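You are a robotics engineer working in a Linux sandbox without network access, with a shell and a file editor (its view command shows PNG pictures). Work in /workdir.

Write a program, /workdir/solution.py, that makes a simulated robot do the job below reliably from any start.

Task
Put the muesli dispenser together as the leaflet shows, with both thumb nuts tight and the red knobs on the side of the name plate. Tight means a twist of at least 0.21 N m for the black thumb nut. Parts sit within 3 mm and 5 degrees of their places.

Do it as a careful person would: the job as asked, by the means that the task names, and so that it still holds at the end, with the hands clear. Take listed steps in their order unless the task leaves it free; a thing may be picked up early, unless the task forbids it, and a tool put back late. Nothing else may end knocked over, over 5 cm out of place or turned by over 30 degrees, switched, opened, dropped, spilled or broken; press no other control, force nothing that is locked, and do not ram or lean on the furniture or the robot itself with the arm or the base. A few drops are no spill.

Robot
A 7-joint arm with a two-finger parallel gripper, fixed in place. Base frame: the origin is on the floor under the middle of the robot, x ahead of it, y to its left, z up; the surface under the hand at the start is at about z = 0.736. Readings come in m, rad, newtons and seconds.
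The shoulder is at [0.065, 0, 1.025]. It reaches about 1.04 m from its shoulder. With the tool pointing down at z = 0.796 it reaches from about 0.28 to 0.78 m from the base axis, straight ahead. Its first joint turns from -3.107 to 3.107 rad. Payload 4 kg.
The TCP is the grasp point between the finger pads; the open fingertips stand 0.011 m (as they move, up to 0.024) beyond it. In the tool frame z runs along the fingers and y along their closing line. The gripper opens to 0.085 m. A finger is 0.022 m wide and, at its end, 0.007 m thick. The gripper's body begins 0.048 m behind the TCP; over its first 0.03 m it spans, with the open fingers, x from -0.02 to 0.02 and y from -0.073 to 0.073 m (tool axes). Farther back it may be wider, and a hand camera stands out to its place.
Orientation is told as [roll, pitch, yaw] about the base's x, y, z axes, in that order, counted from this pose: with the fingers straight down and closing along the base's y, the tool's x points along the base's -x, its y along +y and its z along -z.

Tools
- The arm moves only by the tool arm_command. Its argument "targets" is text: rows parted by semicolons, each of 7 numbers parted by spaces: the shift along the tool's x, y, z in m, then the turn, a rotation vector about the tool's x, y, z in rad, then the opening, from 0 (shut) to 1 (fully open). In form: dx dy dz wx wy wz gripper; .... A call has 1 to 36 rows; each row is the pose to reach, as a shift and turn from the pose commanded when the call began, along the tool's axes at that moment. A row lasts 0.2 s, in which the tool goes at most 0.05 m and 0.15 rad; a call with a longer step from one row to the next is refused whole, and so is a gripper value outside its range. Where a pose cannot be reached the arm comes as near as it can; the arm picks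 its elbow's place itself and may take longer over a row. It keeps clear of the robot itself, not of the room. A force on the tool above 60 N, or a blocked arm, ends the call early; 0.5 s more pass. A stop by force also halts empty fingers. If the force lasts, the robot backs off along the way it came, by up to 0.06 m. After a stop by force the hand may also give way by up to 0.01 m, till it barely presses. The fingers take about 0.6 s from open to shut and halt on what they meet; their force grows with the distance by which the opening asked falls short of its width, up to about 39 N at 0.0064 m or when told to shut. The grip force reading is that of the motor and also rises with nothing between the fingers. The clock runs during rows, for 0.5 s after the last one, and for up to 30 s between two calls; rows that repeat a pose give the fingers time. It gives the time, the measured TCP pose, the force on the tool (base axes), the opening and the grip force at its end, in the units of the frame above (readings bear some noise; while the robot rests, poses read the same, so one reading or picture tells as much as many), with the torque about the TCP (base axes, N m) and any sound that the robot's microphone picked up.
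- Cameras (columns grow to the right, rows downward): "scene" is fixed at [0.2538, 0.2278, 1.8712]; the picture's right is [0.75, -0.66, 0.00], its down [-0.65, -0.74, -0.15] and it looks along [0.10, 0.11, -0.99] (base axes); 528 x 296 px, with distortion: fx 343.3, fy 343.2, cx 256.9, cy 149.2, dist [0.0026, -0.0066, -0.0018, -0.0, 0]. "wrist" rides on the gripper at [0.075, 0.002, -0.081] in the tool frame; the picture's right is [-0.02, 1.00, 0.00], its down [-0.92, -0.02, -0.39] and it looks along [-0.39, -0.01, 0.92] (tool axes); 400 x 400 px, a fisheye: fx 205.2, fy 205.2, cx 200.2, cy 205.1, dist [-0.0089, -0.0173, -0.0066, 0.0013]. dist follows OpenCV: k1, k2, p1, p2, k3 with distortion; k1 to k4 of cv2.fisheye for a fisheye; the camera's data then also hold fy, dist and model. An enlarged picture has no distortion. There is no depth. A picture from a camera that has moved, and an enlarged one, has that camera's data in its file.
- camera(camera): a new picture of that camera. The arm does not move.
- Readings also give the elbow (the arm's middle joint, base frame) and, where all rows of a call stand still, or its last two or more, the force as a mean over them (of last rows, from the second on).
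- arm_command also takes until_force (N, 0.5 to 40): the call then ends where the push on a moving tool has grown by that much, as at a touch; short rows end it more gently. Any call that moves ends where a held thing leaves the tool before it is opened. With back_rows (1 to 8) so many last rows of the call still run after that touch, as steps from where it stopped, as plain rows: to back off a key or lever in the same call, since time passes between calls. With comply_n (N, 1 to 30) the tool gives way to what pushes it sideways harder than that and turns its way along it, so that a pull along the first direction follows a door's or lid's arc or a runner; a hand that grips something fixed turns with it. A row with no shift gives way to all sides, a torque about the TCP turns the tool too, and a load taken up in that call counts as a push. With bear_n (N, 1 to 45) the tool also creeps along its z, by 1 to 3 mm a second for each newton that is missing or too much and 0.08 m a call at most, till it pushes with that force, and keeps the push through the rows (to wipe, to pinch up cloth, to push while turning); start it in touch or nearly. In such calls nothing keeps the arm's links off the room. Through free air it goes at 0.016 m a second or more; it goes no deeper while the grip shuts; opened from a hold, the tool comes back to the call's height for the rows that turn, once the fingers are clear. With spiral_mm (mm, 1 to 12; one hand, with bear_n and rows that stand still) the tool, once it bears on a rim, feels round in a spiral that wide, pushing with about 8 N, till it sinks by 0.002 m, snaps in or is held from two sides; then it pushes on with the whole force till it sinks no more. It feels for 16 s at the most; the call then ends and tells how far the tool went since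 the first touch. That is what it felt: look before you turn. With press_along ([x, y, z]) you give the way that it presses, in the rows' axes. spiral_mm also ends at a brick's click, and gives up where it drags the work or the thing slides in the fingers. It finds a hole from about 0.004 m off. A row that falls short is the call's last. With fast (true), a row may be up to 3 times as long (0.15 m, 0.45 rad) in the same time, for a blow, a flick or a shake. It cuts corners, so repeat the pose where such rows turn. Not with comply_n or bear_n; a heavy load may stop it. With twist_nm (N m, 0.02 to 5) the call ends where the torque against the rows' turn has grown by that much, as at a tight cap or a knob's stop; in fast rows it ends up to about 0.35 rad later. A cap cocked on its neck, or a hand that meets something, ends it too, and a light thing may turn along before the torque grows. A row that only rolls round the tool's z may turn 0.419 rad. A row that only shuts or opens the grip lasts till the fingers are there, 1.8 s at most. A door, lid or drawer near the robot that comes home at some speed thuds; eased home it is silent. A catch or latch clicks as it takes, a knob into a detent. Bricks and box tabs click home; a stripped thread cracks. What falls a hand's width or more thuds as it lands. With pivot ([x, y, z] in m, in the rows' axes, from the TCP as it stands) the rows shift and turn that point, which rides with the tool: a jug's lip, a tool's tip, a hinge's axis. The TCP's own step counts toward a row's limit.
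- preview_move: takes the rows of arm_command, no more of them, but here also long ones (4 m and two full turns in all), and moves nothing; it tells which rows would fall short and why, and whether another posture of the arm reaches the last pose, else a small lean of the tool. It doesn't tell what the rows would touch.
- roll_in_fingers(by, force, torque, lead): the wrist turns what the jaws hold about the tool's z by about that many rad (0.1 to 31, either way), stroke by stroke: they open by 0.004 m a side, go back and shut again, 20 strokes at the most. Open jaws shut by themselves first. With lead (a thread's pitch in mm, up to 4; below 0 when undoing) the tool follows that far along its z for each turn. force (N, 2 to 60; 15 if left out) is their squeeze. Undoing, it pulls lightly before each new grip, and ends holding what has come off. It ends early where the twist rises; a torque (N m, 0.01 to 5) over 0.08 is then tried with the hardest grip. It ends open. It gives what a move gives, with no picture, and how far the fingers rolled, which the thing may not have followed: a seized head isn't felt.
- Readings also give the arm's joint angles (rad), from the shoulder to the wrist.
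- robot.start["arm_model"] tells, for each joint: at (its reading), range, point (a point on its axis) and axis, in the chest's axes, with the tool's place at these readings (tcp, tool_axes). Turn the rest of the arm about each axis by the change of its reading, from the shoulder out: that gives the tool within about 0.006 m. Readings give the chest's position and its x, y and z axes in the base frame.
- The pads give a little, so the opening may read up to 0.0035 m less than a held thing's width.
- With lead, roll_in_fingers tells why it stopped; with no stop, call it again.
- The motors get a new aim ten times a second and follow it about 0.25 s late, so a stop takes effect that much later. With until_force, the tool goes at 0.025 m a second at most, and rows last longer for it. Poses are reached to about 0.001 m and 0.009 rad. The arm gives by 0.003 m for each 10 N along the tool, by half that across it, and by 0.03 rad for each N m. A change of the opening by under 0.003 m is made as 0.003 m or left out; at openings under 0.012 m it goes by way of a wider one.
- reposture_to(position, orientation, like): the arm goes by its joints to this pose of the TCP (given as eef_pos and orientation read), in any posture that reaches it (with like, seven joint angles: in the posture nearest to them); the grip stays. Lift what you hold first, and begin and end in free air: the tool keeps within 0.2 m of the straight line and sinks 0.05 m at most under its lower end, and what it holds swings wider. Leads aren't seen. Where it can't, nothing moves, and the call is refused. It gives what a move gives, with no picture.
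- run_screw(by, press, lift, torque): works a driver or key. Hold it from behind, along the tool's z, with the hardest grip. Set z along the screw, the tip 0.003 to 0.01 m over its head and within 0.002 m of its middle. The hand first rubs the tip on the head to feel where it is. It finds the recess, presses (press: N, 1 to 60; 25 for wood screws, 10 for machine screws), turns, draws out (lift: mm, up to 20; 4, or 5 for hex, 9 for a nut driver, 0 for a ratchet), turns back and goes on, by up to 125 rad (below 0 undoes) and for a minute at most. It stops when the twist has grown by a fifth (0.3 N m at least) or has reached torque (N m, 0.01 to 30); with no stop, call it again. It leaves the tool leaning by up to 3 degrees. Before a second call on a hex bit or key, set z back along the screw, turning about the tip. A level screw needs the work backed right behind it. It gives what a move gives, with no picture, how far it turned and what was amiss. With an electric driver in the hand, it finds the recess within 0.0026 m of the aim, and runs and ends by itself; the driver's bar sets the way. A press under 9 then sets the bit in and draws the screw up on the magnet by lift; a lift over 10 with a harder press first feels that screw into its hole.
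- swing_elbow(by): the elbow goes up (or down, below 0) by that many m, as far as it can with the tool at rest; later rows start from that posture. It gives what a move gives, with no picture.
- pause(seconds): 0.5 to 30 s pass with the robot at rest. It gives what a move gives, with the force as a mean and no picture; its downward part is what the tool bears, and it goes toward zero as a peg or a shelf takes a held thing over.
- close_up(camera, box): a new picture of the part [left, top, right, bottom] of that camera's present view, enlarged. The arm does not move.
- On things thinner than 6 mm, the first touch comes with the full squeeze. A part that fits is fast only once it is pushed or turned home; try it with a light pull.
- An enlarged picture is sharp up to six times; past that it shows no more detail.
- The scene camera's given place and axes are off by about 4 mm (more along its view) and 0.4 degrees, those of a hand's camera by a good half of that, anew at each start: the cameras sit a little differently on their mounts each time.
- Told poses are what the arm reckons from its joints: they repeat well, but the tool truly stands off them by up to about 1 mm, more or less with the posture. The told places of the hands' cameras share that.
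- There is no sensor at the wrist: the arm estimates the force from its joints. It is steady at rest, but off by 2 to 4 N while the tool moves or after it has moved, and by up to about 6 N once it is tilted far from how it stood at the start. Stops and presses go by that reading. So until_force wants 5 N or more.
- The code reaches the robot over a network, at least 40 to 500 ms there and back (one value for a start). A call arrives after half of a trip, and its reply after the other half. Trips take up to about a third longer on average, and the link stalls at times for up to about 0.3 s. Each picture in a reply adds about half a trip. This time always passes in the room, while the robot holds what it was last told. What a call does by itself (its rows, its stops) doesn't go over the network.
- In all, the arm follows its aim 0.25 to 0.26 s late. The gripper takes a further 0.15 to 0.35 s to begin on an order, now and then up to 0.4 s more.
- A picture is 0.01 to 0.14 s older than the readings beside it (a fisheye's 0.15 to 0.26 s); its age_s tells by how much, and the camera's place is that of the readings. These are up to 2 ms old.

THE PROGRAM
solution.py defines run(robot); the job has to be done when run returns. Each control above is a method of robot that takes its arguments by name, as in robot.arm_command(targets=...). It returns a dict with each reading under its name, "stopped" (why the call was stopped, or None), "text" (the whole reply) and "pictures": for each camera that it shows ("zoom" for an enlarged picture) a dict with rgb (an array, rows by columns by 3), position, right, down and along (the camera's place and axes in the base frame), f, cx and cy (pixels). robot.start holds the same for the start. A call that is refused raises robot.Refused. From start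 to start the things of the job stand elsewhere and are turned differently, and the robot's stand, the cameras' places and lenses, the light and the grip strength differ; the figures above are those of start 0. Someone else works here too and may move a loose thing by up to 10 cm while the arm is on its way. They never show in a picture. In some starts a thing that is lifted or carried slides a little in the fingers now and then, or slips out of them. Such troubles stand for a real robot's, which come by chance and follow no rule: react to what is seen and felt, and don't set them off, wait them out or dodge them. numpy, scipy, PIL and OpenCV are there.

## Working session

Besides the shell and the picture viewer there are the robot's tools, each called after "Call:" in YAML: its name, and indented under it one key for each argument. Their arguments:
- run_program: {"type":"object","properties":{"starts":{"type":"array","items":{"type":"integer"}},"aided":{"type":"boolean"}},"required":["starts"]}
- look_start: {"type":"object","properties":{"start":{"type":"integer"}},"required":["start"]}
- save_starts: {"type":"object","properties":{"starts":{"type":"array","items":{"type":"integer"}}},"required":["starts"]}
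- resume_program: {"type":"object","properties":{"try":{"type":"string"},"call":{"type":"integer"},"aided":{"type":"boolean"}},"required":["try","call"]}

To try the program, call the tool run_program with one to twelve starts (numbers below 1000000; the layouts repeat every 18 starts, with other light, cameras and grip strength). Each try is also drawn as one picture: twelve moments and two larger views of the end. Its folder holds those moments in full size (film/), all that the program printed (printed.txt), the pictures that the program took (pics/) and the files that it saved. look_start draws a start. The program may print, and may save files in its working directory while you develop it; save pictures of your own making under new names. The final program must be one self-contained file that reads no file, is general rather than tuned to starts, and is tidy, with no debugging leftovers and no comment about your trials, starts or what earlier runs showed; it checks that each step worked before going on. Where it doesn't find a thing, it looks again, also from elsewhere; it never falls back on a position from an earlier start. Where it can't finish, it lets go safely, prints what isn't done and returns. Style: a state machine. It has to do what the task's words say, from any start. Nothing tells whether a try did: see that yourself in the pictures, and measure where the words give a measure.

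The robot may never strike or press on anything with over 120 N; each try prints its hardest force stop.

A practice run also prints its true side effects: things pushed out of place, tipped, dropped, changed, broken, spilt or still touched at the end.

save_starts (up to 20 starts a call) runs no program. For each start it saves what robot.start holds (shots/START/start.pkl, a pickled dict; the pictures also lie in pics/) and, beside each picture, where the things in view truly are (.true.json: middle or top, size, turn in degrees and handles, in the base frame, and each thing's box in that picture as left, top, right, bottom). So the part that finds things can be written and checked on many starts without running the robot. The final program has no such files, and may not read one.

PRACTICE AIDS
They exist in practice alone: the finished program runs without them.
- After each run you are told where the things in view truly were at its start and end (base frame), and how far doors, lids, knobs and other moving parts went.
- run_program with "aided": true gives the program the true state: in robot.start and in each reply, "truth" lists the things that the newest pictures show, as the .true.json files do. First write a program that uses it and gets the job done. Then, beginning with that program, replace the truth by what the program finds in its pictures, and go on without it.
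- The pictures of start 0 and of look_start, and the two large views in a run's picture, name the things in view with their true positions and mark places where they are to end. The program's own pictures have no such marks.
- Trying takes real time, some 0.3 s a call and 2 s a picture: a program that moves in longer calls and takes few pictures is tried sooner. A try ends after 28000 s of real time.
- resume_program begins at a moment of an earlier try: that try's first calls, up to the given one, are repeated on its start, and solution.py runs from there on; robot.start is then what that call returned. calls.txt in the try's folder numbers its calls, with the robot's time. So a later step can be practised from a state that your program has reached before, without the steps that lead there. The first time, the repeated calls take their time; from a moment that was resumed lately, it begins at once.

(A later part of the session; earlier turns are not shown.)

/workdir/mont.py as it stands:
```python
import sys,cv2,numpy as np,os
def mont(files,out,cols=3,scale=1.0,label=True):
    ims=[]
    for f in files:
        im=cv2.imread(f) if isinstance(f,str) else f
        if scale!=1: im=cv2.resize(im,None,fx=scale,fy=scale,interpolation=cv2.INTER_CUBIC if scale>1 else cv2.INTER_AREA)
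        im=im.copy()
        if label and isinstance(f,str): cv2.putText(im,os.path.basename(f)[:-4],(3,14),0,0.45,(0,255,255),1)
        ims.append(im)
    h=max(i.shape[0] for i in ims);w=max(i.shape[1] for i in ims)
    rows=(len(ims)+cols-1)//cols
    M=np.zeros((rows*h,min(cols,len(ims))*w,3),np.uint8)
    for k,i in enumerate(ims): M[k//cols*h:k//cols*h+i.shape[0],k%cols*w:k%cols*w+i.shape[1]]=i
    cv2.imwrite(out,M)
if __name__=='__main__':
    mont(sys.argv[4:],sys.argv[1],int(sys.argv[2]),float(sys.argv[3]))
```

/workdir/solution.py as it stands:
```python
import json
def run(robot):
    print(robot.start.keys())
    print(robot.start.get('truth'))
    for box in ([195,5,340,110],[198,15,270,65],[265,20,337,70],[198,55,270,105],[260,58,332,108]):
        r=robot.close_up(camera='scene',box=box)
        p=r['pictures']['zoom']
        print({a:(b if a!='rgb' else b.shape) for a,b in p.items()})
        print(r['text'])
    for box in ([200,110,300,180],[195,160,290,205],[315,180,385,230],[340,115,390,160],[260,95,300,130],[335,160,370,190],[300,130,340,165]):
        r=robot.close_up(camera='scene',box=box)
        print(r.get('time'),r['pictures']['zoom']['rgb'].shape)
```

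View /workdir/tmp/a.png

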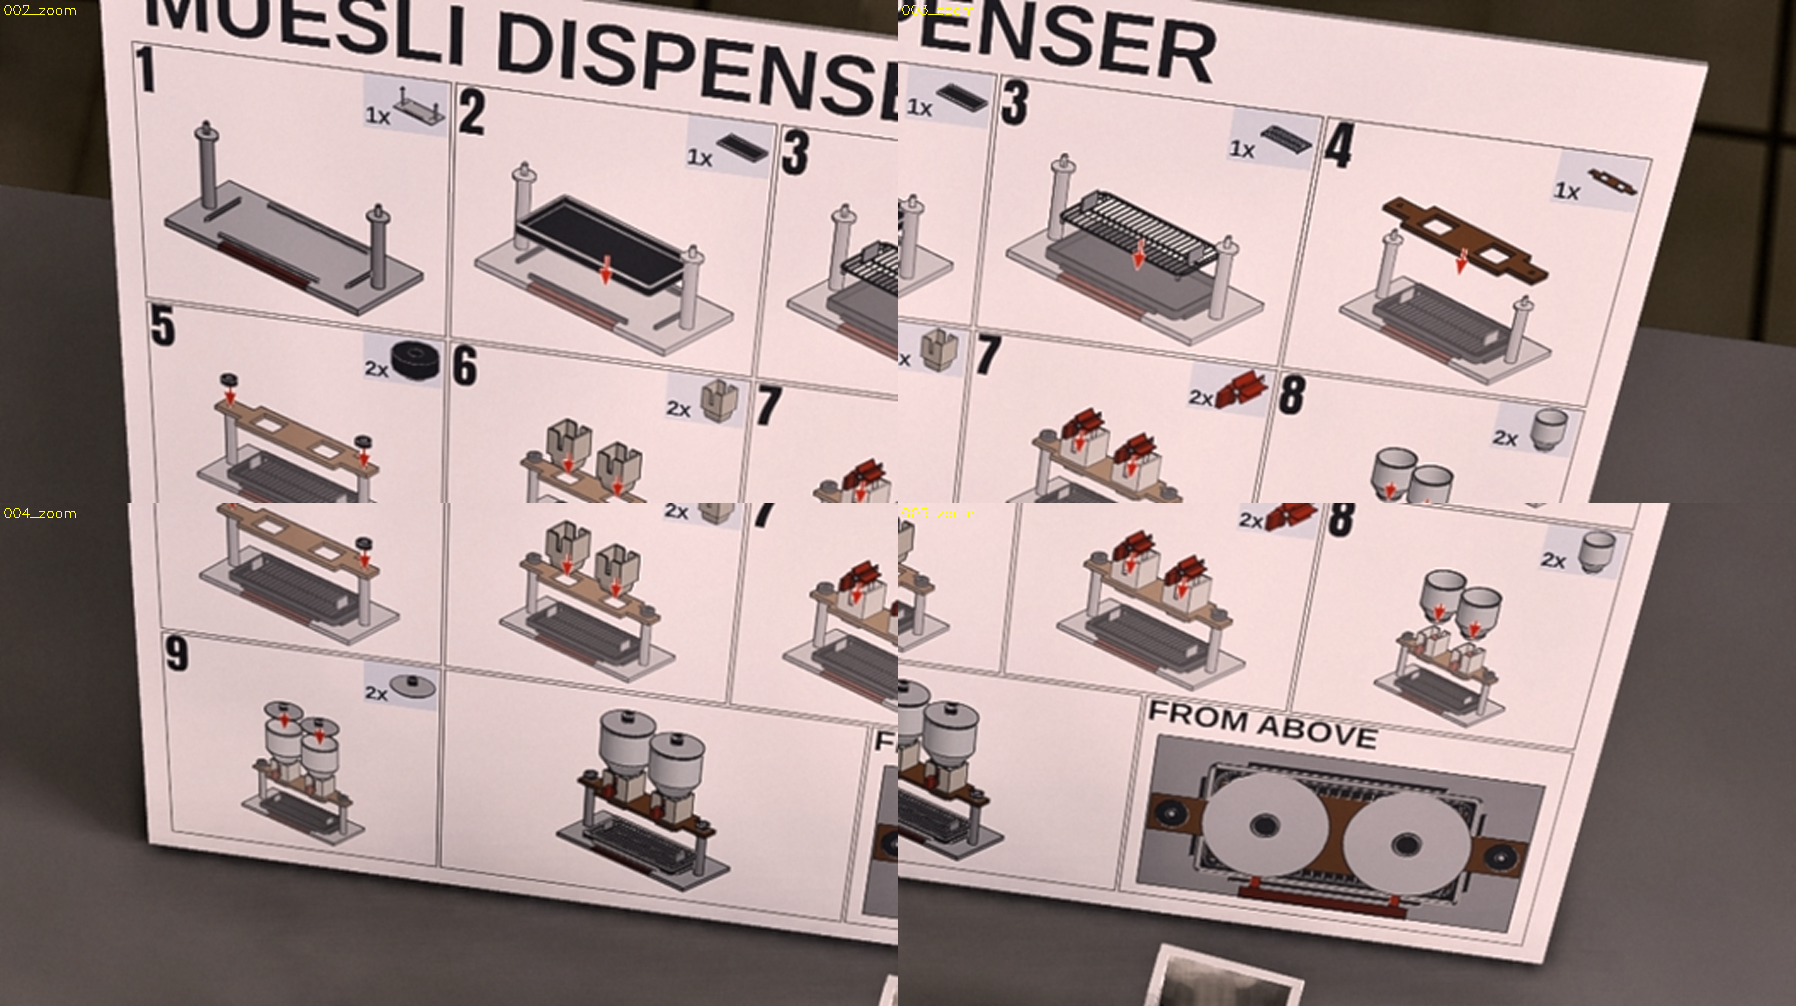

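View /workdir/tmp/b.png

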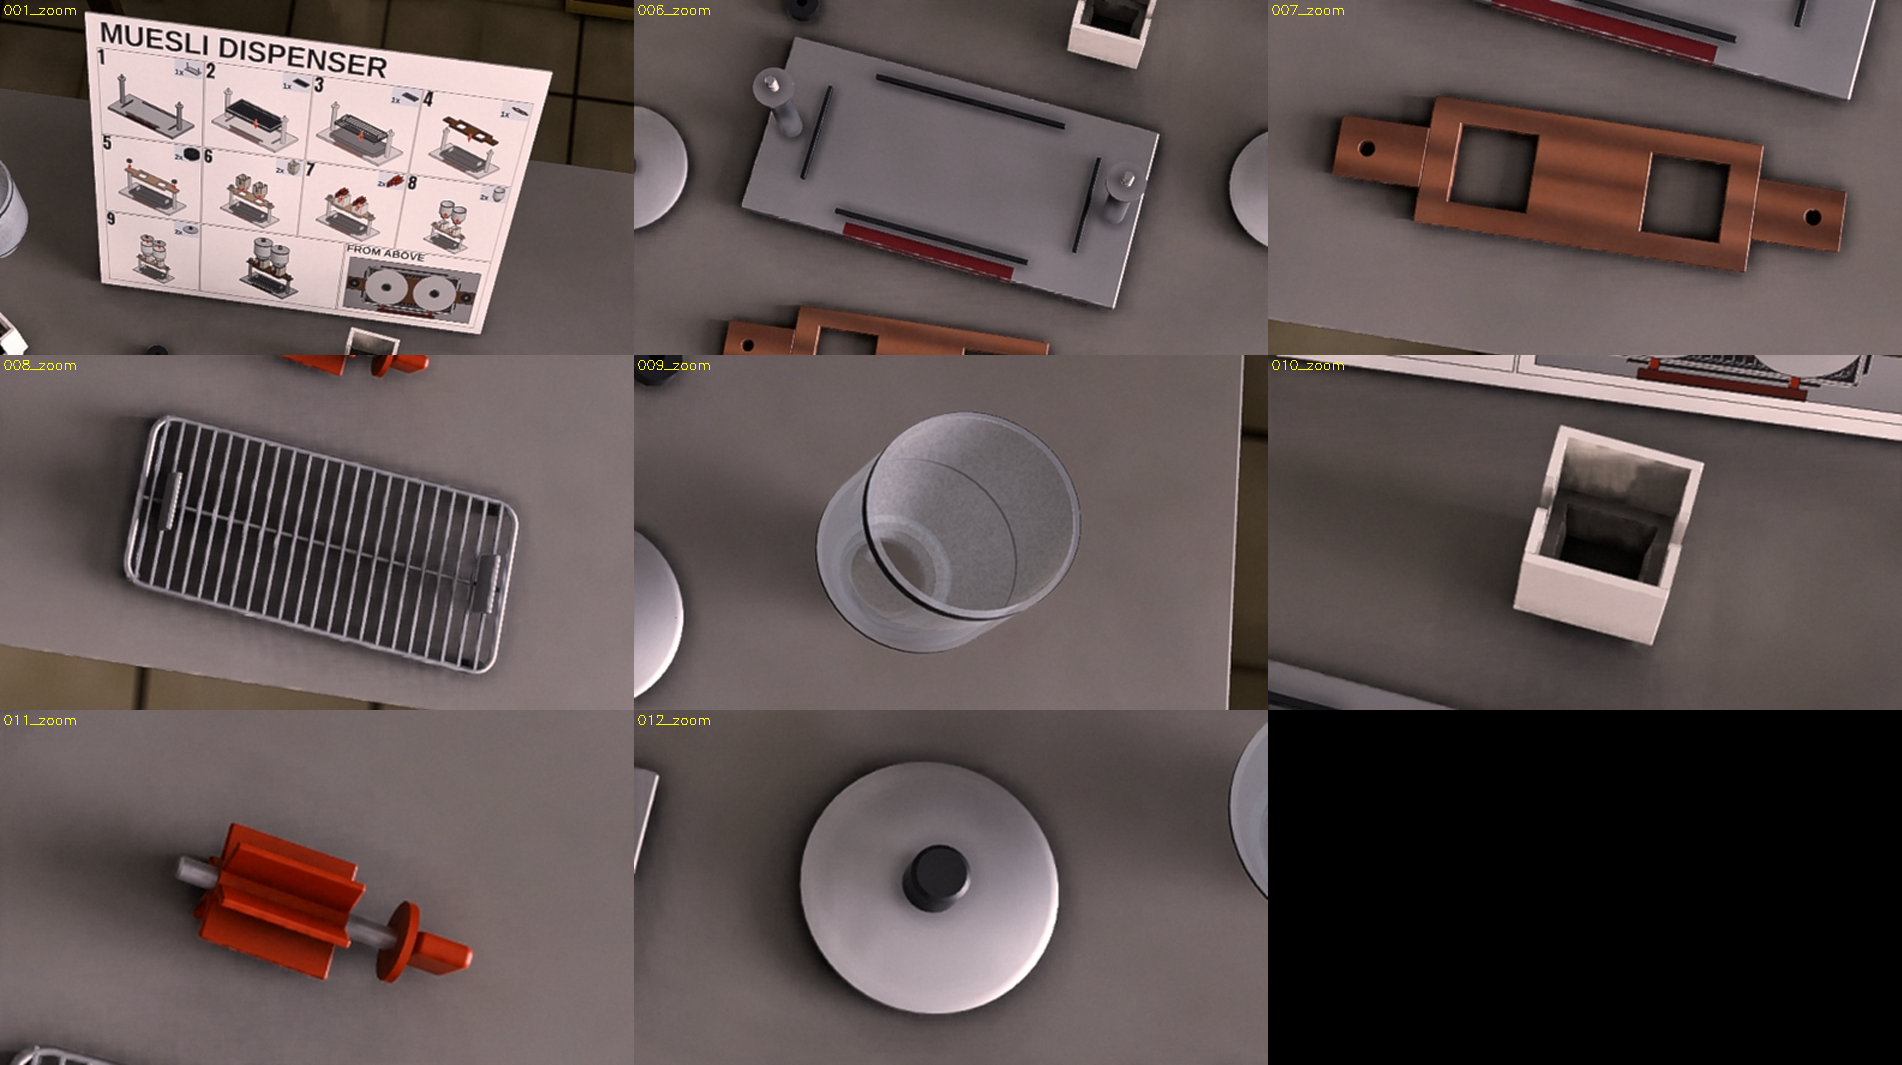

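View /workdir/runs/003_start5/film.png

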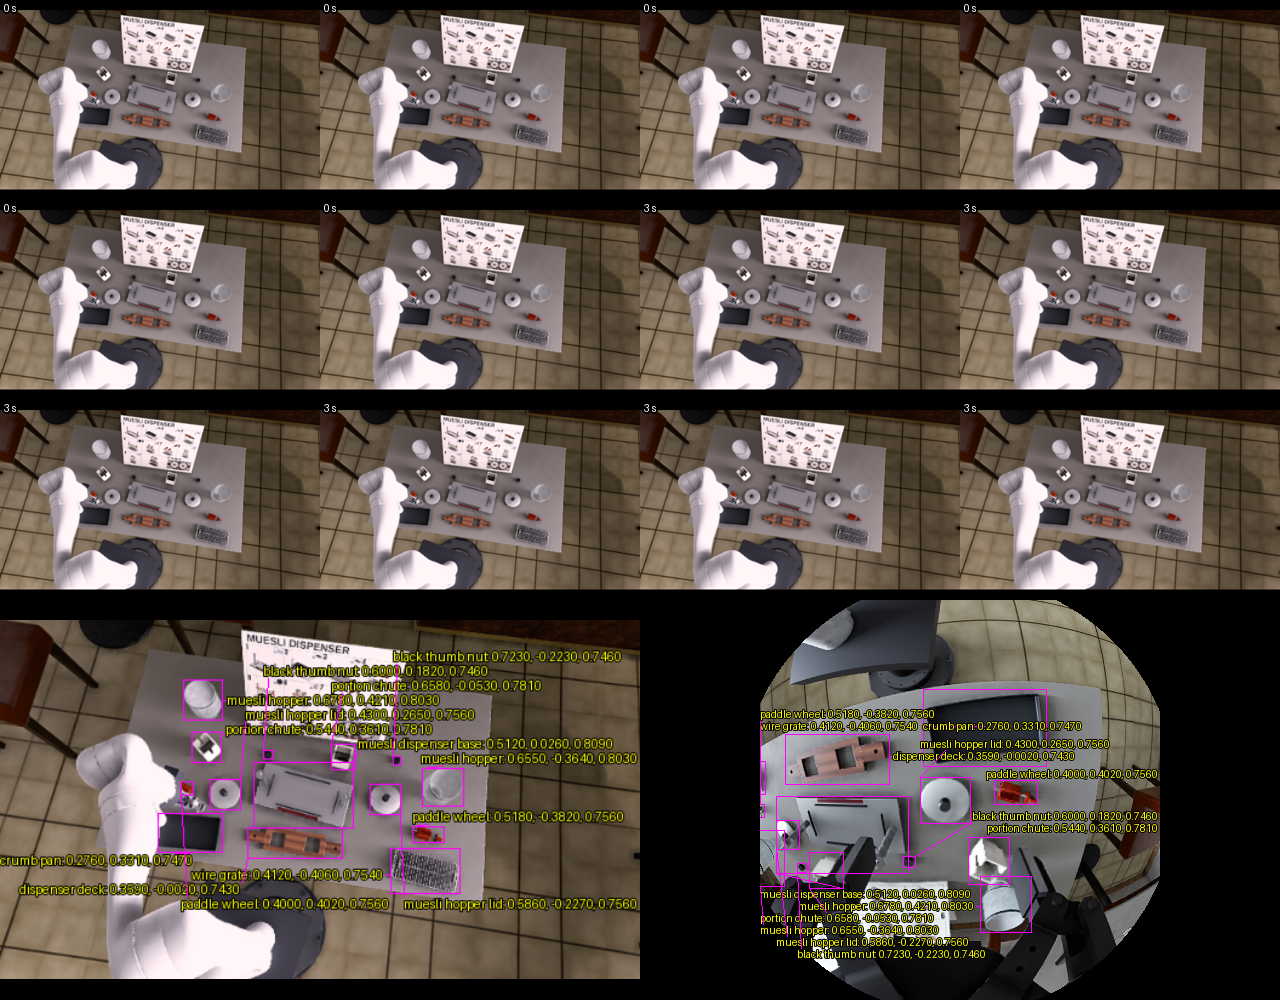

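```bash
cd /workdir; mkdir -p dev; cat > dev/x0.py <<'E'
import numpy as np, time, json, cv2
from scipy.spatial.transform import Rotation as Rot
R0=np.diag([-1.,1,-1])
def Rz(a): return Rot.from_euler('z',a).as_matrix()
def pose(r): return np.array(r['eef_pos'],float), Rot.from_euler('xyz',r['orientation']).as_matrix()@R0
class A:
    def __init__(s,robot):
        s.r=robot; s.last=robot.start; s.p,s.R=pose(s.last); s.g=1.0
        s.w=robot.camera(camera='wrist')['pictures']['wrist']; w=s.w
        s.cR=s.R.T@np.array([w['right'],w['down'],w['along']]).T; s.cp=s.R.T@(w['position']-s.p)
        s.sc=robot.camera(camera='scene')['pictures']['scene']
    def go(s,p,R=None,g=None,step=0.04,hold=0,v=True,**kw):
        R=s.R if R is None else R; g=s.g if g is None else g
        d=s.R.T@(np.array(p)-s.p); w=Rot.from_matrix(s.R.T@R).as_rotvec()
        n=int(max(1,np.ceil(np.linalg.norm(d)/step),np.ceil(np.linalg.norm(w)/0.14)))
        rows=[' '.join('%.5f'%x for x in [*(d*min(k,n)/n),*(w*min(k,n)/n),g]) for k in range(1,n+1+hold)]
        t=time.time()
        r=s.r.arm_command(targets='; '.join(rows),**kw)
        s.last=r; s.p=np.array(p,float); s.R=R; s.g=g
        mp,mR=pose(r)
        if v: print('go n',n,'real %.1f'%(time.time()-t),'t',r['time'],'err',np.round((mp-s.p)*1e3,1),np.round(Rot.from_matrix(mR@R.T).as_rotvec()*1e3,1),r['stopped'],r['joint angles'],'F',r['wrist_force'],'w',r['gripper_width'],list(r['pictures']))
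        if r['stopped']: s.p,s.R=mp,mR
        return r
    def zoom(s,X,z,cam='wrist'):
        if cam=='wrist':
            p,R=pose(s.last); c=(R@s.cR).T@(np.array(X)-p-R@s.cp); w=s.w
            th=np.arctan2(np.hypot(c[0],c[1]),c[2]); k=w['dist']; td=th*(1+k[0]*th**2+k[1]*th**4+k[2]*th**6+k[3]*th**8)
            u=np.array([w['cx'],w['cy']])+w['f']*td*c[:2]/np.hypot(c[0],c[1]); h=np.array([200,200])/z
        else:
            w=s.sc; c=np.array([w['right'],w['down'],w['along']])@(np.array(X)-w['position']); u=np.array([w['cx'],w['cy']])+w['f']*c[:2]/c[2]; h=np.array([264,148])/z
        box=[int(round(x)) for x in [*(u-h),*(u+h)]]
        t=time.time()
        try:
            r=s.r.close_up(camera=cam,box=box)
        except s.r.Refused as e:
            print('refused',box,e); return
        print('zoom',cam,box,'real %.1f'%(time.time()-t),r['text'],{a:b for a,b in r['pictures']['zoom'].items() if a in('f','cx','cy','age_s')})
        return r
    def campose(s,X,dist,az,el):
        # camera at azimuth az from X, elevation el, looking at X; fingers lie 'down' in picture
        d=-np.array([np.cos(az)*np.cos(el),np.sin(az)*np.cos(el),np.sin(el)])
        return d
E
cat dev/x0.py > solution.py; cat >> solution.py <<'E'
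def run(robot):
    a=A(robot)
    print(a.cp,a.cR)
    T={}
    for t in robot.start['truth']: T.setdefault(t['name'].split()[-1],[]).append(t)
    z0=0.739
    r=a.go([0.45,0.1,1.05],Rz(-1.57)@R0)
    print(r['text']); print({k:v for k,v in r.items() if k not in('pictures','truth','text')})
    a.zoom(a.p+[0,0,0.1],4,'scene')
    r=robot.preview_move(targets='0 0.5 0 0 0 0 1'); print(r)
    r=robot.preview_move(targets='0 0.05 0 0 0 0 1'); print(r)
    b=np.array(T['base'][0]['centre'])
    a.zoom(b,1.2);a.zoom(b,2);a.zoom(b,4)
    a.zoom(T['lid'][0]['centre'],4)
    a.zoom(T['grate'][0]['centre'],6)
    a.zoom(a.p,3)
    a.go(a.p,g=0)
    robot.camera(camera='wrist')
    a.zoom(a.p,3)
    a.go([0.45,0.1,1.05],Rz(-3.0)@R0,g=1)
    a.zoom(a.p+[0,0,0.1],4,'scene')
    a.go([0.55,0.0,1.1],Rot.from_euler('x',-1.2).as_matrix()@Rz(-3.14)@R0)
    a.zoom(a.p+[0,0.08,0.03],3,'scene')
    a.go([0.55,0.0,1.1],Rot.from_euler('x',-1.5).as_matrix()@Rz(-3.14)@R0)
    a.zoom(a.p+[0,0.08,0.0],3,'scene')
    a.go([0.55,0.0,1.1],Rot.from_euler('x',-1.5).as_matrix()@Rz(-1.57)@R0)
    a.zoom(a.p+[0,0.08,0.0],3,'scene')
    a.zoom(a.p+[0,0.03,0.0],5,'scene')
    a.go(a.p,g=0.5)
    a.zoom(a.p+[0,0.03,0.0],5,'scene')
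    a.go(a.p,g=0.0)
    a.zoom(a.p+[0,0.03,0.0],5,'scene')
    print(robot.pause(seconds=0.5)['text'])
E
```

```text
(no output)
```

Call:
run_program:
  starts: [5]
  aided: true

```text
start 5: the program ran to its end; ended at 23 s after 29 calls; force stops 0; side effects: none; picture: runs/004_start5/film.png
truly, at the start (base frame, m): muesli dispenser base middle [0.512, 0.026, 0.809], turned -86.0 degrees; crumb pan middle [0.276, 0.331, 0.747], turned 105.0 degrees; wire grate middle [0.412, -0.406, 0.754], turned 95.0 degrees; dispenser deck middle [0.359, -0.002, 0.743], turned -79.0 degrees; portion chute middle [0.544, 0.361, 0.781], turned 154.0 degrees; paddle wheel middle [0.4, 0.402, 0.756], turned 168.0 degrees; muesli hopper middle [0.678, 0.421, 0.803], turned -132.0 degrees; muesli hopper lid middle [0.43, 0.265, 0.756], turned -78.0 degrees; portion chute middle [0.658, -0.053, 0.781], turned -176.0 degrees; paddle wheel middle [0.518, -0.382, 0.756], turned 0.0 degrees; muesli hopper middle [0.655, -0.364, 0.803], turned 16.0 degrees; muesli hopper lid middle [0.586, -0.227, 0.756], turned -71.0 degrees; black thumb nut middle [0.6, 0.182, 0.746], turned 9.0 degrees; black thumb nut middle [0.723, -0.223, 0.746], turned -176.0 degrees
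truly, at the end (base frame, m): muesli dispenser base middle [0.512, 0.026, 0.809], turned -86.0 degrees; crumb pan middle [0.276, 0.331, 0.747], turned 105.0 degrees; wire grate middle [0.412, -0.406, 0.754], turned 95.0 degrees; dispenser deck middle [0.359, -0.002, 0.743], turned -79.0 degrees; portion chute middle [0.544, 0.361, 0.781], turned 154.0 degrees; paddle wheel middle [0.4, 0.402, 0.756], turned 168.0 degrees; muesli hopper middle [0.678, 0.421, 0.803], turned -132.0 degrees; muesli hopper lid middle [0.43, 0.265, 0.756], turned -78.0 degrees; portion chute middle [0.658, -0.053, 0.781], turned -176.0 degrees; paddle wheel middle [0.518, -0.382, 0.756], turned 0.0 degrees; muesli hopper middle [0.655, -0.364, 0.803], turned 16.0 degrees; muesli hopper lid middle [0.586, -0.227, 0.756], turned -71.0 degrees; black thumb nut middle [0.6, 0.182, 0.746], turned 9.0 degrees; black thumb nut middle [0.723, -0.223, 0.746], turned -176.0 degrees; muesli dispenser leaflet middle [0.814, 0.078, 0.882], turned -79.0 degrees
[0.415, 0.23, 0.216, 1.585, -0.051, 1.333, 1.382] F [-0.2, -1.6, 0.1] w 0.0 []
zoom wrist [111, 201, 244, 335] real 0.5 2.21 times; it has an f, cx and cy of its own {'f': 447.1, 'cx': 264.2, 'cy': -13.4, 'age_s': 0.238}
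go n 11 real 1.3 t 10.3 err [-0.2 -0.4  0. ] [ 2.   0.3 -0. ] None [0.602, 0.239, 0.457, 1.592, -0.108, 1.337, 0.01] F [0.0, -2.6, -0.3] w 0.0851 []
zoom scene [146, 84, 278, 158] real 0.4 4.01 times; it has an f, cx and cy of its own {'f': 1238.0, 'cx': 439.4, 'cy': 236.9, 'age_s': 0.042}
go n 9 real 1.2 t 13.2 err [0.3 0.1 0.3] [ 1.   0.5 -2.2] None [0.873, 0.798, 0.682, 1.265, 0.663, 1.62, -0.368] F [2.6, -2.4, 3.4] w 0.0851 []
zoom scene [145, 43, 321, 142] real 0.5 3.00 times; it has an f, cx and cy of its own {'f': 927.4, 'cx': 332.6, 'cy': 299.6, 'age_s': 0.035}
go n 3 real 0.6 t 14.7 err [0.3 0.3 0.3] [-3.   1.4 -1.7] None [0.927, 0.955, 0.738, 1.321, 0.799, 1.642, -0.463] F [3.4, -2.1, 3.5] w 0.0851 []
zoom scene [146, 47, 322, 146] real 0.4 3.00 times; it has an f, cx and cy of its own {'f': 926.7, 'cx': 329.6, 'cy': 287.6, 'age_s': 0.038}
go n 12 real 1.3 t 17.9 err [-0.1  0.2  0.3] [-3.   1.4 -0.2] None [0.777, 0.885, 0.417, 1.318, 0.974, 1.785, 0.986] F [3.3, -2.4, 4.0] w 0.0851 []
zoom scene [146, 47, 322, 146] real 0.4 3.00 times; it has an f, cx and cy of its own {'f': 926.7, 'cx': 329.6, 'cy': 287.6, 'age_s': 0.023}
zoom scene [198, 72, 303, 132] real 0.4 4.95 times; it has an f, cx and cy of its own {'f': 1528.1, 'cx': 291.4, 'cy': 351.6, 'age_s': 0.052}
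go n 1 real 0.8 t 20.2 err [-0.2  0.2  0.1] [-1.   0.5 -2.2] None [0.777, 0.885, 0.417, 1.318, 0.972, 1.784, 0.984] F [3.1, -2.3, 4.0] w 0.0432 []
zoom scene [198, 72, 303, 132] real 0.4 4.95 times; it has an f, cx and cy of its own {'f': 1528.1, 'cx': 291.4, 'cy': 351.6, 'age_s': 0.022}
go n 1 real 0.7 t 21.9 err [-0.2  0.2  0.1] [-1.   0.5 -2.2] None [0.777, 0.885, 0.417, 1.318, 0.972, 1.784, 0.984] F [3.0, -2.4, 4.0] w 0.0 []
zoom scene [198, 72, 303, 132] real 0.4 4.95 times; it has an f, cx and cy of its own {'f': 1528.1, 'cx': 291.4, 'cy': 351.6, 'age_s': 0.028}
time: 23.2
eef_pos: [0.5498, 0.0002, 1.1001]
orientation: [-0.016, -1.501, -1.555]
wrist_force: [3.1, -2.2, 4.0]
mean force: [3.05, -2.24, 3.98]
torque: [0.86, 0.29, -0.38]
gripper_width: 0.0
gripper_force: 20.8
joint angles: [0.777, 0.885, 0.417, 1.318, 0.972, 1.784, 0.984]
elbow: [0.297, 0.225, 1.2889]
chest position: [-0.0001, 0.0001, 1.025]
chest axes: [[1.0, 0.0, 0.0], [0.0, 1.0, 0.0], [0.0, 0.0, 1.0]]
```

```bash
cd /workdir; cat runs/004*/printed.txt; ls runs/004*/pics | grep png | tr '\n' ' '
```

```text
[ 0.0789  0.0045 -0.0805] [[ 0.0752 -0.9154 -0.3955]
 [ 0.9972  0.0647  0.0397]
 [-0.0107 -0.3974  0.9176]]
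go n 12 real 1.4 t 3.5 err [ 0.1 -0.9 -0.2] [ 2.  2. -1.] None [0.414, 0.232, 0.218, 1.583, -0.054, 1.333, 1.382] F [-0.1, -1.8, -0.1] w 0.0851 []
time: 3.5
eef_pos: [0.4501, 0.0991, 1.0498]
orientation: [-0.002, 0.002, -1.571]
wrist_force: [-0.1, -1.8, -0.1]
torque: [0.26, -0.04, -0.05]
gripper_width: 0.0851
gripper_force: 0.1
joint angles: [0.414, 0.232, 0.218, 1.583, -0.054, 1.333, 1.382]
elbow: [0.152, 0.0341, 1.4338]
joints allow a turn about the tool's z of: [5.411, -1.745]
chest position: [-0.0001, 0.0001, 1.025]
chest axes: [[1.0, 0.0, 0.0], [0.0, 1.0, 0.0], [0.0, 0.0, 1.0]]
{'stopped': None, 'time': 3.5, 'eef_pos': [0.4501, 0.0991, 1.0498], 'orientation': [-0.002, 0.002, -1.571], 'wrist_force': [-0.1, -1.8, -0.1], 'torque': [0.26, -0.04, -0.05], 'gripper_width': 0.0851, 'gripper_force': 0.1, 'joint angles': [0.414, 0.232, 0.218, 1.583, -0.054, 1.333, 1.382], 'elbow': [0.152, 0.0341, 1.4338], "joints allow a turn about the tool's z of": [5.411, -1.745], 'chest position': [-0.0001, 0.0001, 1.025], 'chest axes': [[1.0, 0.0, 0.0], [0.0, 1.0, 0.0], [0.0, 0.0, 1.0]]}
zoom scene [146, 84, 278, 158] real 0.4 4.01 times; it has an f, cx and cy of its own {'f': 1238.0, 'cx': 439.4, 'cy': 236.9, 'age_s': 0.037}
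{'stopped': None, 'text': 'would fall short: row 1 (row 1: the arm is stretched; short by 0.244 m and 0.0 rad; no clear posture reaches the last pose from here)', 'would fall short': 'row 1 (row 1: the arm is stretched; short by 0.244 m and 0.0 rad; no clear posture reaches the last pose from here)', 'truth': [{'name': 'muesli dispenser base', 'centre': [0.512, 0.026, 0.809], 'size': [0.294, 0.142, 0.141], 'yaw': -86.0, 'tilt': 0, 'foot_top_z': [0.739, 0.879]}, {'name': 'crumb pan', 'centre': [0.276, 0.331, 0.747], 'size': [0.209, 0.104, 0.017], 'yaw': 105.0, 'tilt': 0, 'foot_top_z': [0.739, 0.756]}, {'name': 'wire grate', 'centre': [0.412, -0.406, 0.754], 'size': [0.197, 0.093, 0.03], 'yaw': 95.0, 'tilt': 0, 'foot_top_z': [0.739, 0.769]}, {'name': 'dispenser deck', 'centre': [0.359, -0.002, 0.743], 'size': [0.291, 0.072, 0.009], 'yaw': -79.0, 'tilt': 0, 'foot_top_z': [0.739, 0.748]}, {'name': 'portion chute', 'centre': [0.544, 0.361, 0.781], 'size': [0.055, 0.055, 0.085], 'yaw': 154.0, 'tilt': 0, 'foot_top_z': [0.739, 0.824]}, {'name': 'paddle wheel', 'centre': [0.4, 0.402, 0.756], 'size': [0.039, 0.093, 0.035], 'yaw': 168.0, 'tilt': 0, 'foot_top_z': [0.739, 0.774]}, {'name': 'muesli hopper', 'centre': [0.678, 0.421, 0.803], 'size': [0.095, 0.095, 0.129], 'yaw': -132.0, 'tilt': 0, 'foot_top_z': [0.739, 0.868]}, {'name': 'muesli hopper lid', 'centre': [0.43, 0.265, 0.756], 'size': [0.099, 0.099, 0.034], 'yaw': -78.0, 'tilt': 0, 'foot_top_z': [0.739, 0.773]}, {'name': 'portion chute', 'centre': [0.658, -0.053, 0.781], 'size': [0.055, 0.055, 0.085], 'yaw': -176.0, 'tilt': 0, 'foot_top_z': [0.739, 0.824]}, {'name': 'paddle wheel', 'centre': [0.518, -0.382, 0.756], 'size': [0.039, 0.093, 0.035], 'yaw': 0.0, 'tilt': 0, 'foot_top_z': [0.739, 0.774]}, {'name': 'muesli hopper',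 'centre': [0.655, -0.364, 0.803], 'size': [0.095, 0.095, 0.129], 'yaw': 16.0, 'tilt': 0, 'foot_top_z': [0.739, 0.868]}, {'name': 'muesli hopper lid', 'centre': [0.586, -0.227, 0.756], 'size': [0.099, 0.099, 0.034], 'yaw': -71.0, 'tilt': 0, 'foot_top_z': [0.739, 0.773]}, {'name': 'black thumb nut', 'centre': [0.6, 0.182, 0.746], 'size': [0.027, 0.027, 0.015], 'yaw': 9.0, 'tilt': 0, 'foot_top_z': [0.739, 0.754]}, {'name': 'black thumb nut', 'centre': [0.723, -0.223, 0.746], 'size': [0.027, 0.027, 0.015], 'yaw': -176.0, 'tilt': 0, 'foot_top_z': [0.739, 0.754]}, {'name': 'muesli dispenser leaflet', 'centre': [0.814, 0.078, 0.882], 'size': [0.455, 0.208, 0.287], 'yaw': -79.0, 'tilt': 0, 'foot_top_z': [0.739, 1.026]}], 'pictures': {}}
{'stopped': None, 'text': 'every row is in reach', 'every row is in reach': '', 'truth': [{'name': 'muesli dispenser base', 'centre': [0.512, 0.026, 0.809], 'size': [0.294, 0.142, 0.141], 'yaw': -86.0, 'tilt': 0, 'foot_top_z': [0.739, 0.879]}, {'name': 'crumb pan', 'centre': [0.276, 0.331, 0.747], 'size': [0.209, 0.104, 0.017], 'yaw': 105.0, 'tilt': 0, 'foot_top_z': [0.739, 0.756]}, {'name': 'wire grate', 'centre': [0.412, -0.406, 0.754], 'size': [0.197, 0.093, 0.03], 'yaw': 95.0, 'tilt': 0, 'foot_top_z': [0.739, 0.769]}, {'name': 'dispenser deck', 'centre': [0.359, -0.002, 0.743], 'size': [0.291, 0.072, 0.009], 'yaw': -79.0, 'tilt': 0, 'foot_top_z': [0.739, 0.748]}, {'name': 'portion chute', 'centre': [0.544, 0.361, 0.781], 'size': [0.055, 0.055, 0.085], 'yaw': 154.0, 'tilt': 0, 'foot_top_z': [0.739, 0.824]}, {'name': 'paddle wheel', 'centre': [0.4, 0.402, 0.756], 'size': [0.039, 0.093, 0.035], 'yaw': 168.0, 'tilt': 0, 'foot_top_z': [0.739, 0.774]}, {'name': 'muesli hopper', 'centre': [0.678, 0.421, 0.803], 'size': [0.095, 0.095, 0.129], 'yaw':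 -132.0, 'tilt': 0, 'foot_top_z': [0.739, 0.868]}, {'name': 'muesli hopper lid', 'centre': [0.43, 0.265, 0.756], 'size': [0.099, 0.099, 0.034], 'yaw': -78.0, 'tilt': 0, 'foot_top_z': [0.739, 0.773]}, {'name': 'portion chute', 'centre': [0.658, -0.053, 0.781], 'size': [0.055, 0.055, 0.085], 'yaw': -176.0, 'tilt': 0, 'foot_top_z': [0.739, 0.824]}, {'name': 'paddle wheel', 'centre': [0.518, -0.382, 0.756], 'size': [0.039, 0.093, 0.035], 'yaw': 0.0, 'tilt': 0, 'foot_top_z': [0.739, 0.774]}, {'name': 'muesli hopper', 'centre': [0.655, -0.364, 0.803], 'size': [0.095, 0.095, 0.129], 'yaw': 16.0, 'tilt': 0, 'foot_top_z': [0.739, 0.868]}, {'name': 'muesli hopper lid', 'centre': [0.586, -0.227, 0.756], 'size': [0.099, 0.099, 0.034], 'yaw': -71.0, 'tilt': 0, 'foot_top_z': [0.739, 0.773]}, {'name': 'black thumb nut', 'centre': [0.6, 0.182, 0.746], 'size': [0.027, 0.027, 0.015], 'yaw': 9.0, 'tilt': 0, 'foot_top_z': [0.739, 0.754]}, {'name': 'black thumb nut', 'centre': [0.723, -0.223, 0.746], 'size': [0.027, 0.027, 0.015], 'yaw': -176.0, 'tilt': 0, 'foot_top_z': [0.739, 0.754]}, {'name': 'muesli dispenser leaflet', 'centre': [0.814, 0.078, 0.882], 'size': [0.455, 0.208, 0.287], 'yaw': -79.0, 'tilt': 0, 'foot_top_z': [0.739, 1.026]}], 'pictures': {}}
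zoom wrist [55, 37, 389, 371] real 0.4 0.46 times; it has an f, cx and cy of its own {'f': 93.2, 'cx': 199.8, 'cy': 199.8, 'age_s': 0.237}
zoom wrist [122, 104, 322, 304] real 0.4 1.53 times; it has an f, cx and cy of its own {'f': 308.8, 'cx': 141.7, 'cy': 177.1, 'age_s': 0.246}
zoom wrist [172, 154, 272, 254] real 0.4 3.71 times; it has an f, cx and cy of its own {'f': 749.8, 'cx': 100.3, 'cy': 162.1, 'age_s': 0.241}
zoom wrist [136, 17, 236, 117] real 0.4 2.15 times; it has an f, cx and cy of its own {'f': 433.8, 'cx': 240.4, 'cy': 576.9, 'age_s': 0.237}
zoom wrist [137, 279, 204, 346] real 0.4 3.63 times; it has an f, cx and cy of its own {'f': 733.2, 'cx': 331.5, 'cy': -325.0, 'age_s': 0.232}
zoom wrist [110, 201, 244, 334] real 0.4 2.23 times; it has an f, cx and cy of its own {'f': 451.1, 'cx': 266.5, 'cy': -13.5, 'age_s': 0.238}
go n 1 real 0.8 t 7.0 err [-0.2 -0.4 -0.2] [0. 0. 3.] None [0.415, 0.23, 0.216, 1.585, -0.051, 1.333, 1.382] F [-0.2, -1.6, 0.1] w 0.0 []
zoom wrist [111, 201, 244, 335] real 0.5 2.21 times; it has an f, cx and cy of its own {'f': 447.1, 'cx': 264.2, 'cy': -13.4, 'age_s': 0.238}
go n 11 real 1.3 t 10.3 err [-0.2 -0.4  0. ] [ 2.   0.3 -0. ] None [0.602, 0.239, 0.457, 1.592, -0.108, 1.337, 0.01] F [0.0, -2.6, -0.3] w 0.0851 []
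zoom scene [146, 84, 278, 158] real 0.4 4.01 times; it has an f, cx and cy of its own {'f': 1238.0, 'cx': 439.4, 'cy': 236.9, 'age_s': 0.042}
go n 9 real 1.2 t 13.2 err [0.3 0.1 0.3] [ 1.   0.5 -2.2] None [0.873, 0.798, 0.682, 1.265, 0.663, 1.62, -0.368] F [2.6, -2.4, 3.4] w 0.0851 []
zoom scene [145, 43, 321, 142] real 0.5 3.00 times; it has an f, cx and cy of its own {'f': 927.4, 'cx': 332.6, 'cy': 299.6, 'age_s': 0.035}
go n 3 real 0.6 t 14.7 err [0.3 0.3 0.3] [-3.   1.4 -1.7] None [0.927, 0.955, 0.738, 1.321, 0.799, 1.642, -0.463] F [3.4, -2.1, 3.5] w 0.0851 []
zoom scene [146, 47, 322, 146] real 0.4 3.00 times; it has an f, cx and cy of its own {'f': 926.7, 'cx': 329.6, 'cy': 287.6, 'age_s': 0.038}
go n 12 real 1.3 t 17.9 err [-0.1  0.2  0.3] [-3.   1.4 -0.2] None [0.777, 0.885, 0.417, 1.318, 0.974, 1.785, 0.986] F [3.3, -2.4, 4.0] w 0.0851 []
zoom scene [146, 47, 322, 146] real 0.4 3.00 times; it has an f, cx and cy of its own {'f': 926.7, 'cx': 329.6, 'cy': 287.6, 'age_s': 0.023}
zoom scene [198, 72, 303, 132] real 0.4 4.95 times; it has an f, cx and cy of its own {'f': 1528.1, 'cx': 291.4, 'cy': 351.6, 'age_s': 0.052}
go n 1 real 0.8 t 20.2 err [-0.2  0.2  0.1] [-1.   0.5 -2.2] None [0.777, 0.885, 0.417, 1.318, 0.972, 1.784, 0.984] F [3.1, -2.3, 4.0] w 0.0432 []
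zoom scene [198, 72, 303, 132] real 0.4 4.95 times; it has an f, cx and cy of its own {'f': 1528.1, 'cx': 291.4, 'cy': 351.6, 'age_s': 0.022}
go n 1 real 0.7 t 21.9 err [-0.2  0.2  0.1] [-1.   0.5 -2.2] None [0.777, 0.885, 0.417, 1.318, 0.972, 1.784, 0.984] F [3.0, -2.4, 4.0] w 0.0 []
zoom scene [198, 72, 303, 132] real 0.4 4.95 times; it has an f, cx and cy of its own {'f': 1528.1, 'cx': 291.4, 'cy': 351.6, 'age_s': 0.028}
time: 23.2
eef_pos: [0.5498, 0.0002, 1.1001]
orientation: [-0.016, -1.501, -1.555]
wrist_force: [3.1, -2.2, 4.0]
mean force: [3.05, -2.24, 3.98]
torque: [0.86, 0.29, -0.38]
gripper_width: 0.0
gripper_force: 20.8
joint angles: [0.777, 0.885, 0.417, 1.318, 0.972, 1.784, 0.984]
elbow: [0.297, 0.225, 1.2889]
chest position: [-0.0001, 0.0001, 1.025]
chest axes: [[1.0, 0.0, 0.0], [0.0, 1.0, 0.0], [0.0, 0.0, 1.0]]
000_scene.png 000_wrist.png 001_wrist.png 002_scene.png 004_zoom.png 007_zoom.png 008_zoom.png 009_zoom.png 010_zoom.png 011_zoom.png 012_zoom.png 015_wrist.png 016_zoom.png 018_zoom.png 021_zoom.png 023_zoom.png 025_zoom.png 026_zoom.png 029_zoom.png 031_zoom.png 
```

```bash
cd /workdir; P=runs/004_start5/pics; python3 mont.py tmp/a.png 4 1 $P/007_zoom.png $P/008_zoom.png $P/009_zoom.png $P/010_zoom.png $P/011_zoom.png $P/012_zoom.png $P/015_wrist.png $P/016_zoom.png; python3 mont.py tmp/b.png 3 1.2 $P/{018,023,025,026,029,031}_zoom.png; cat $P/010_zoom.json
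```

```text
{"position": [0.4542, 0.1785, 1.1305], "right": [0.9968, 0.0795, 0.008], "down": [0.0698, -0.9154, 0.3964], "along": [0.0388, -0.3946, -0.918], "f": 433.8, "cx": 240.4, "cy": 576.9, "age_s": 0.237}
```

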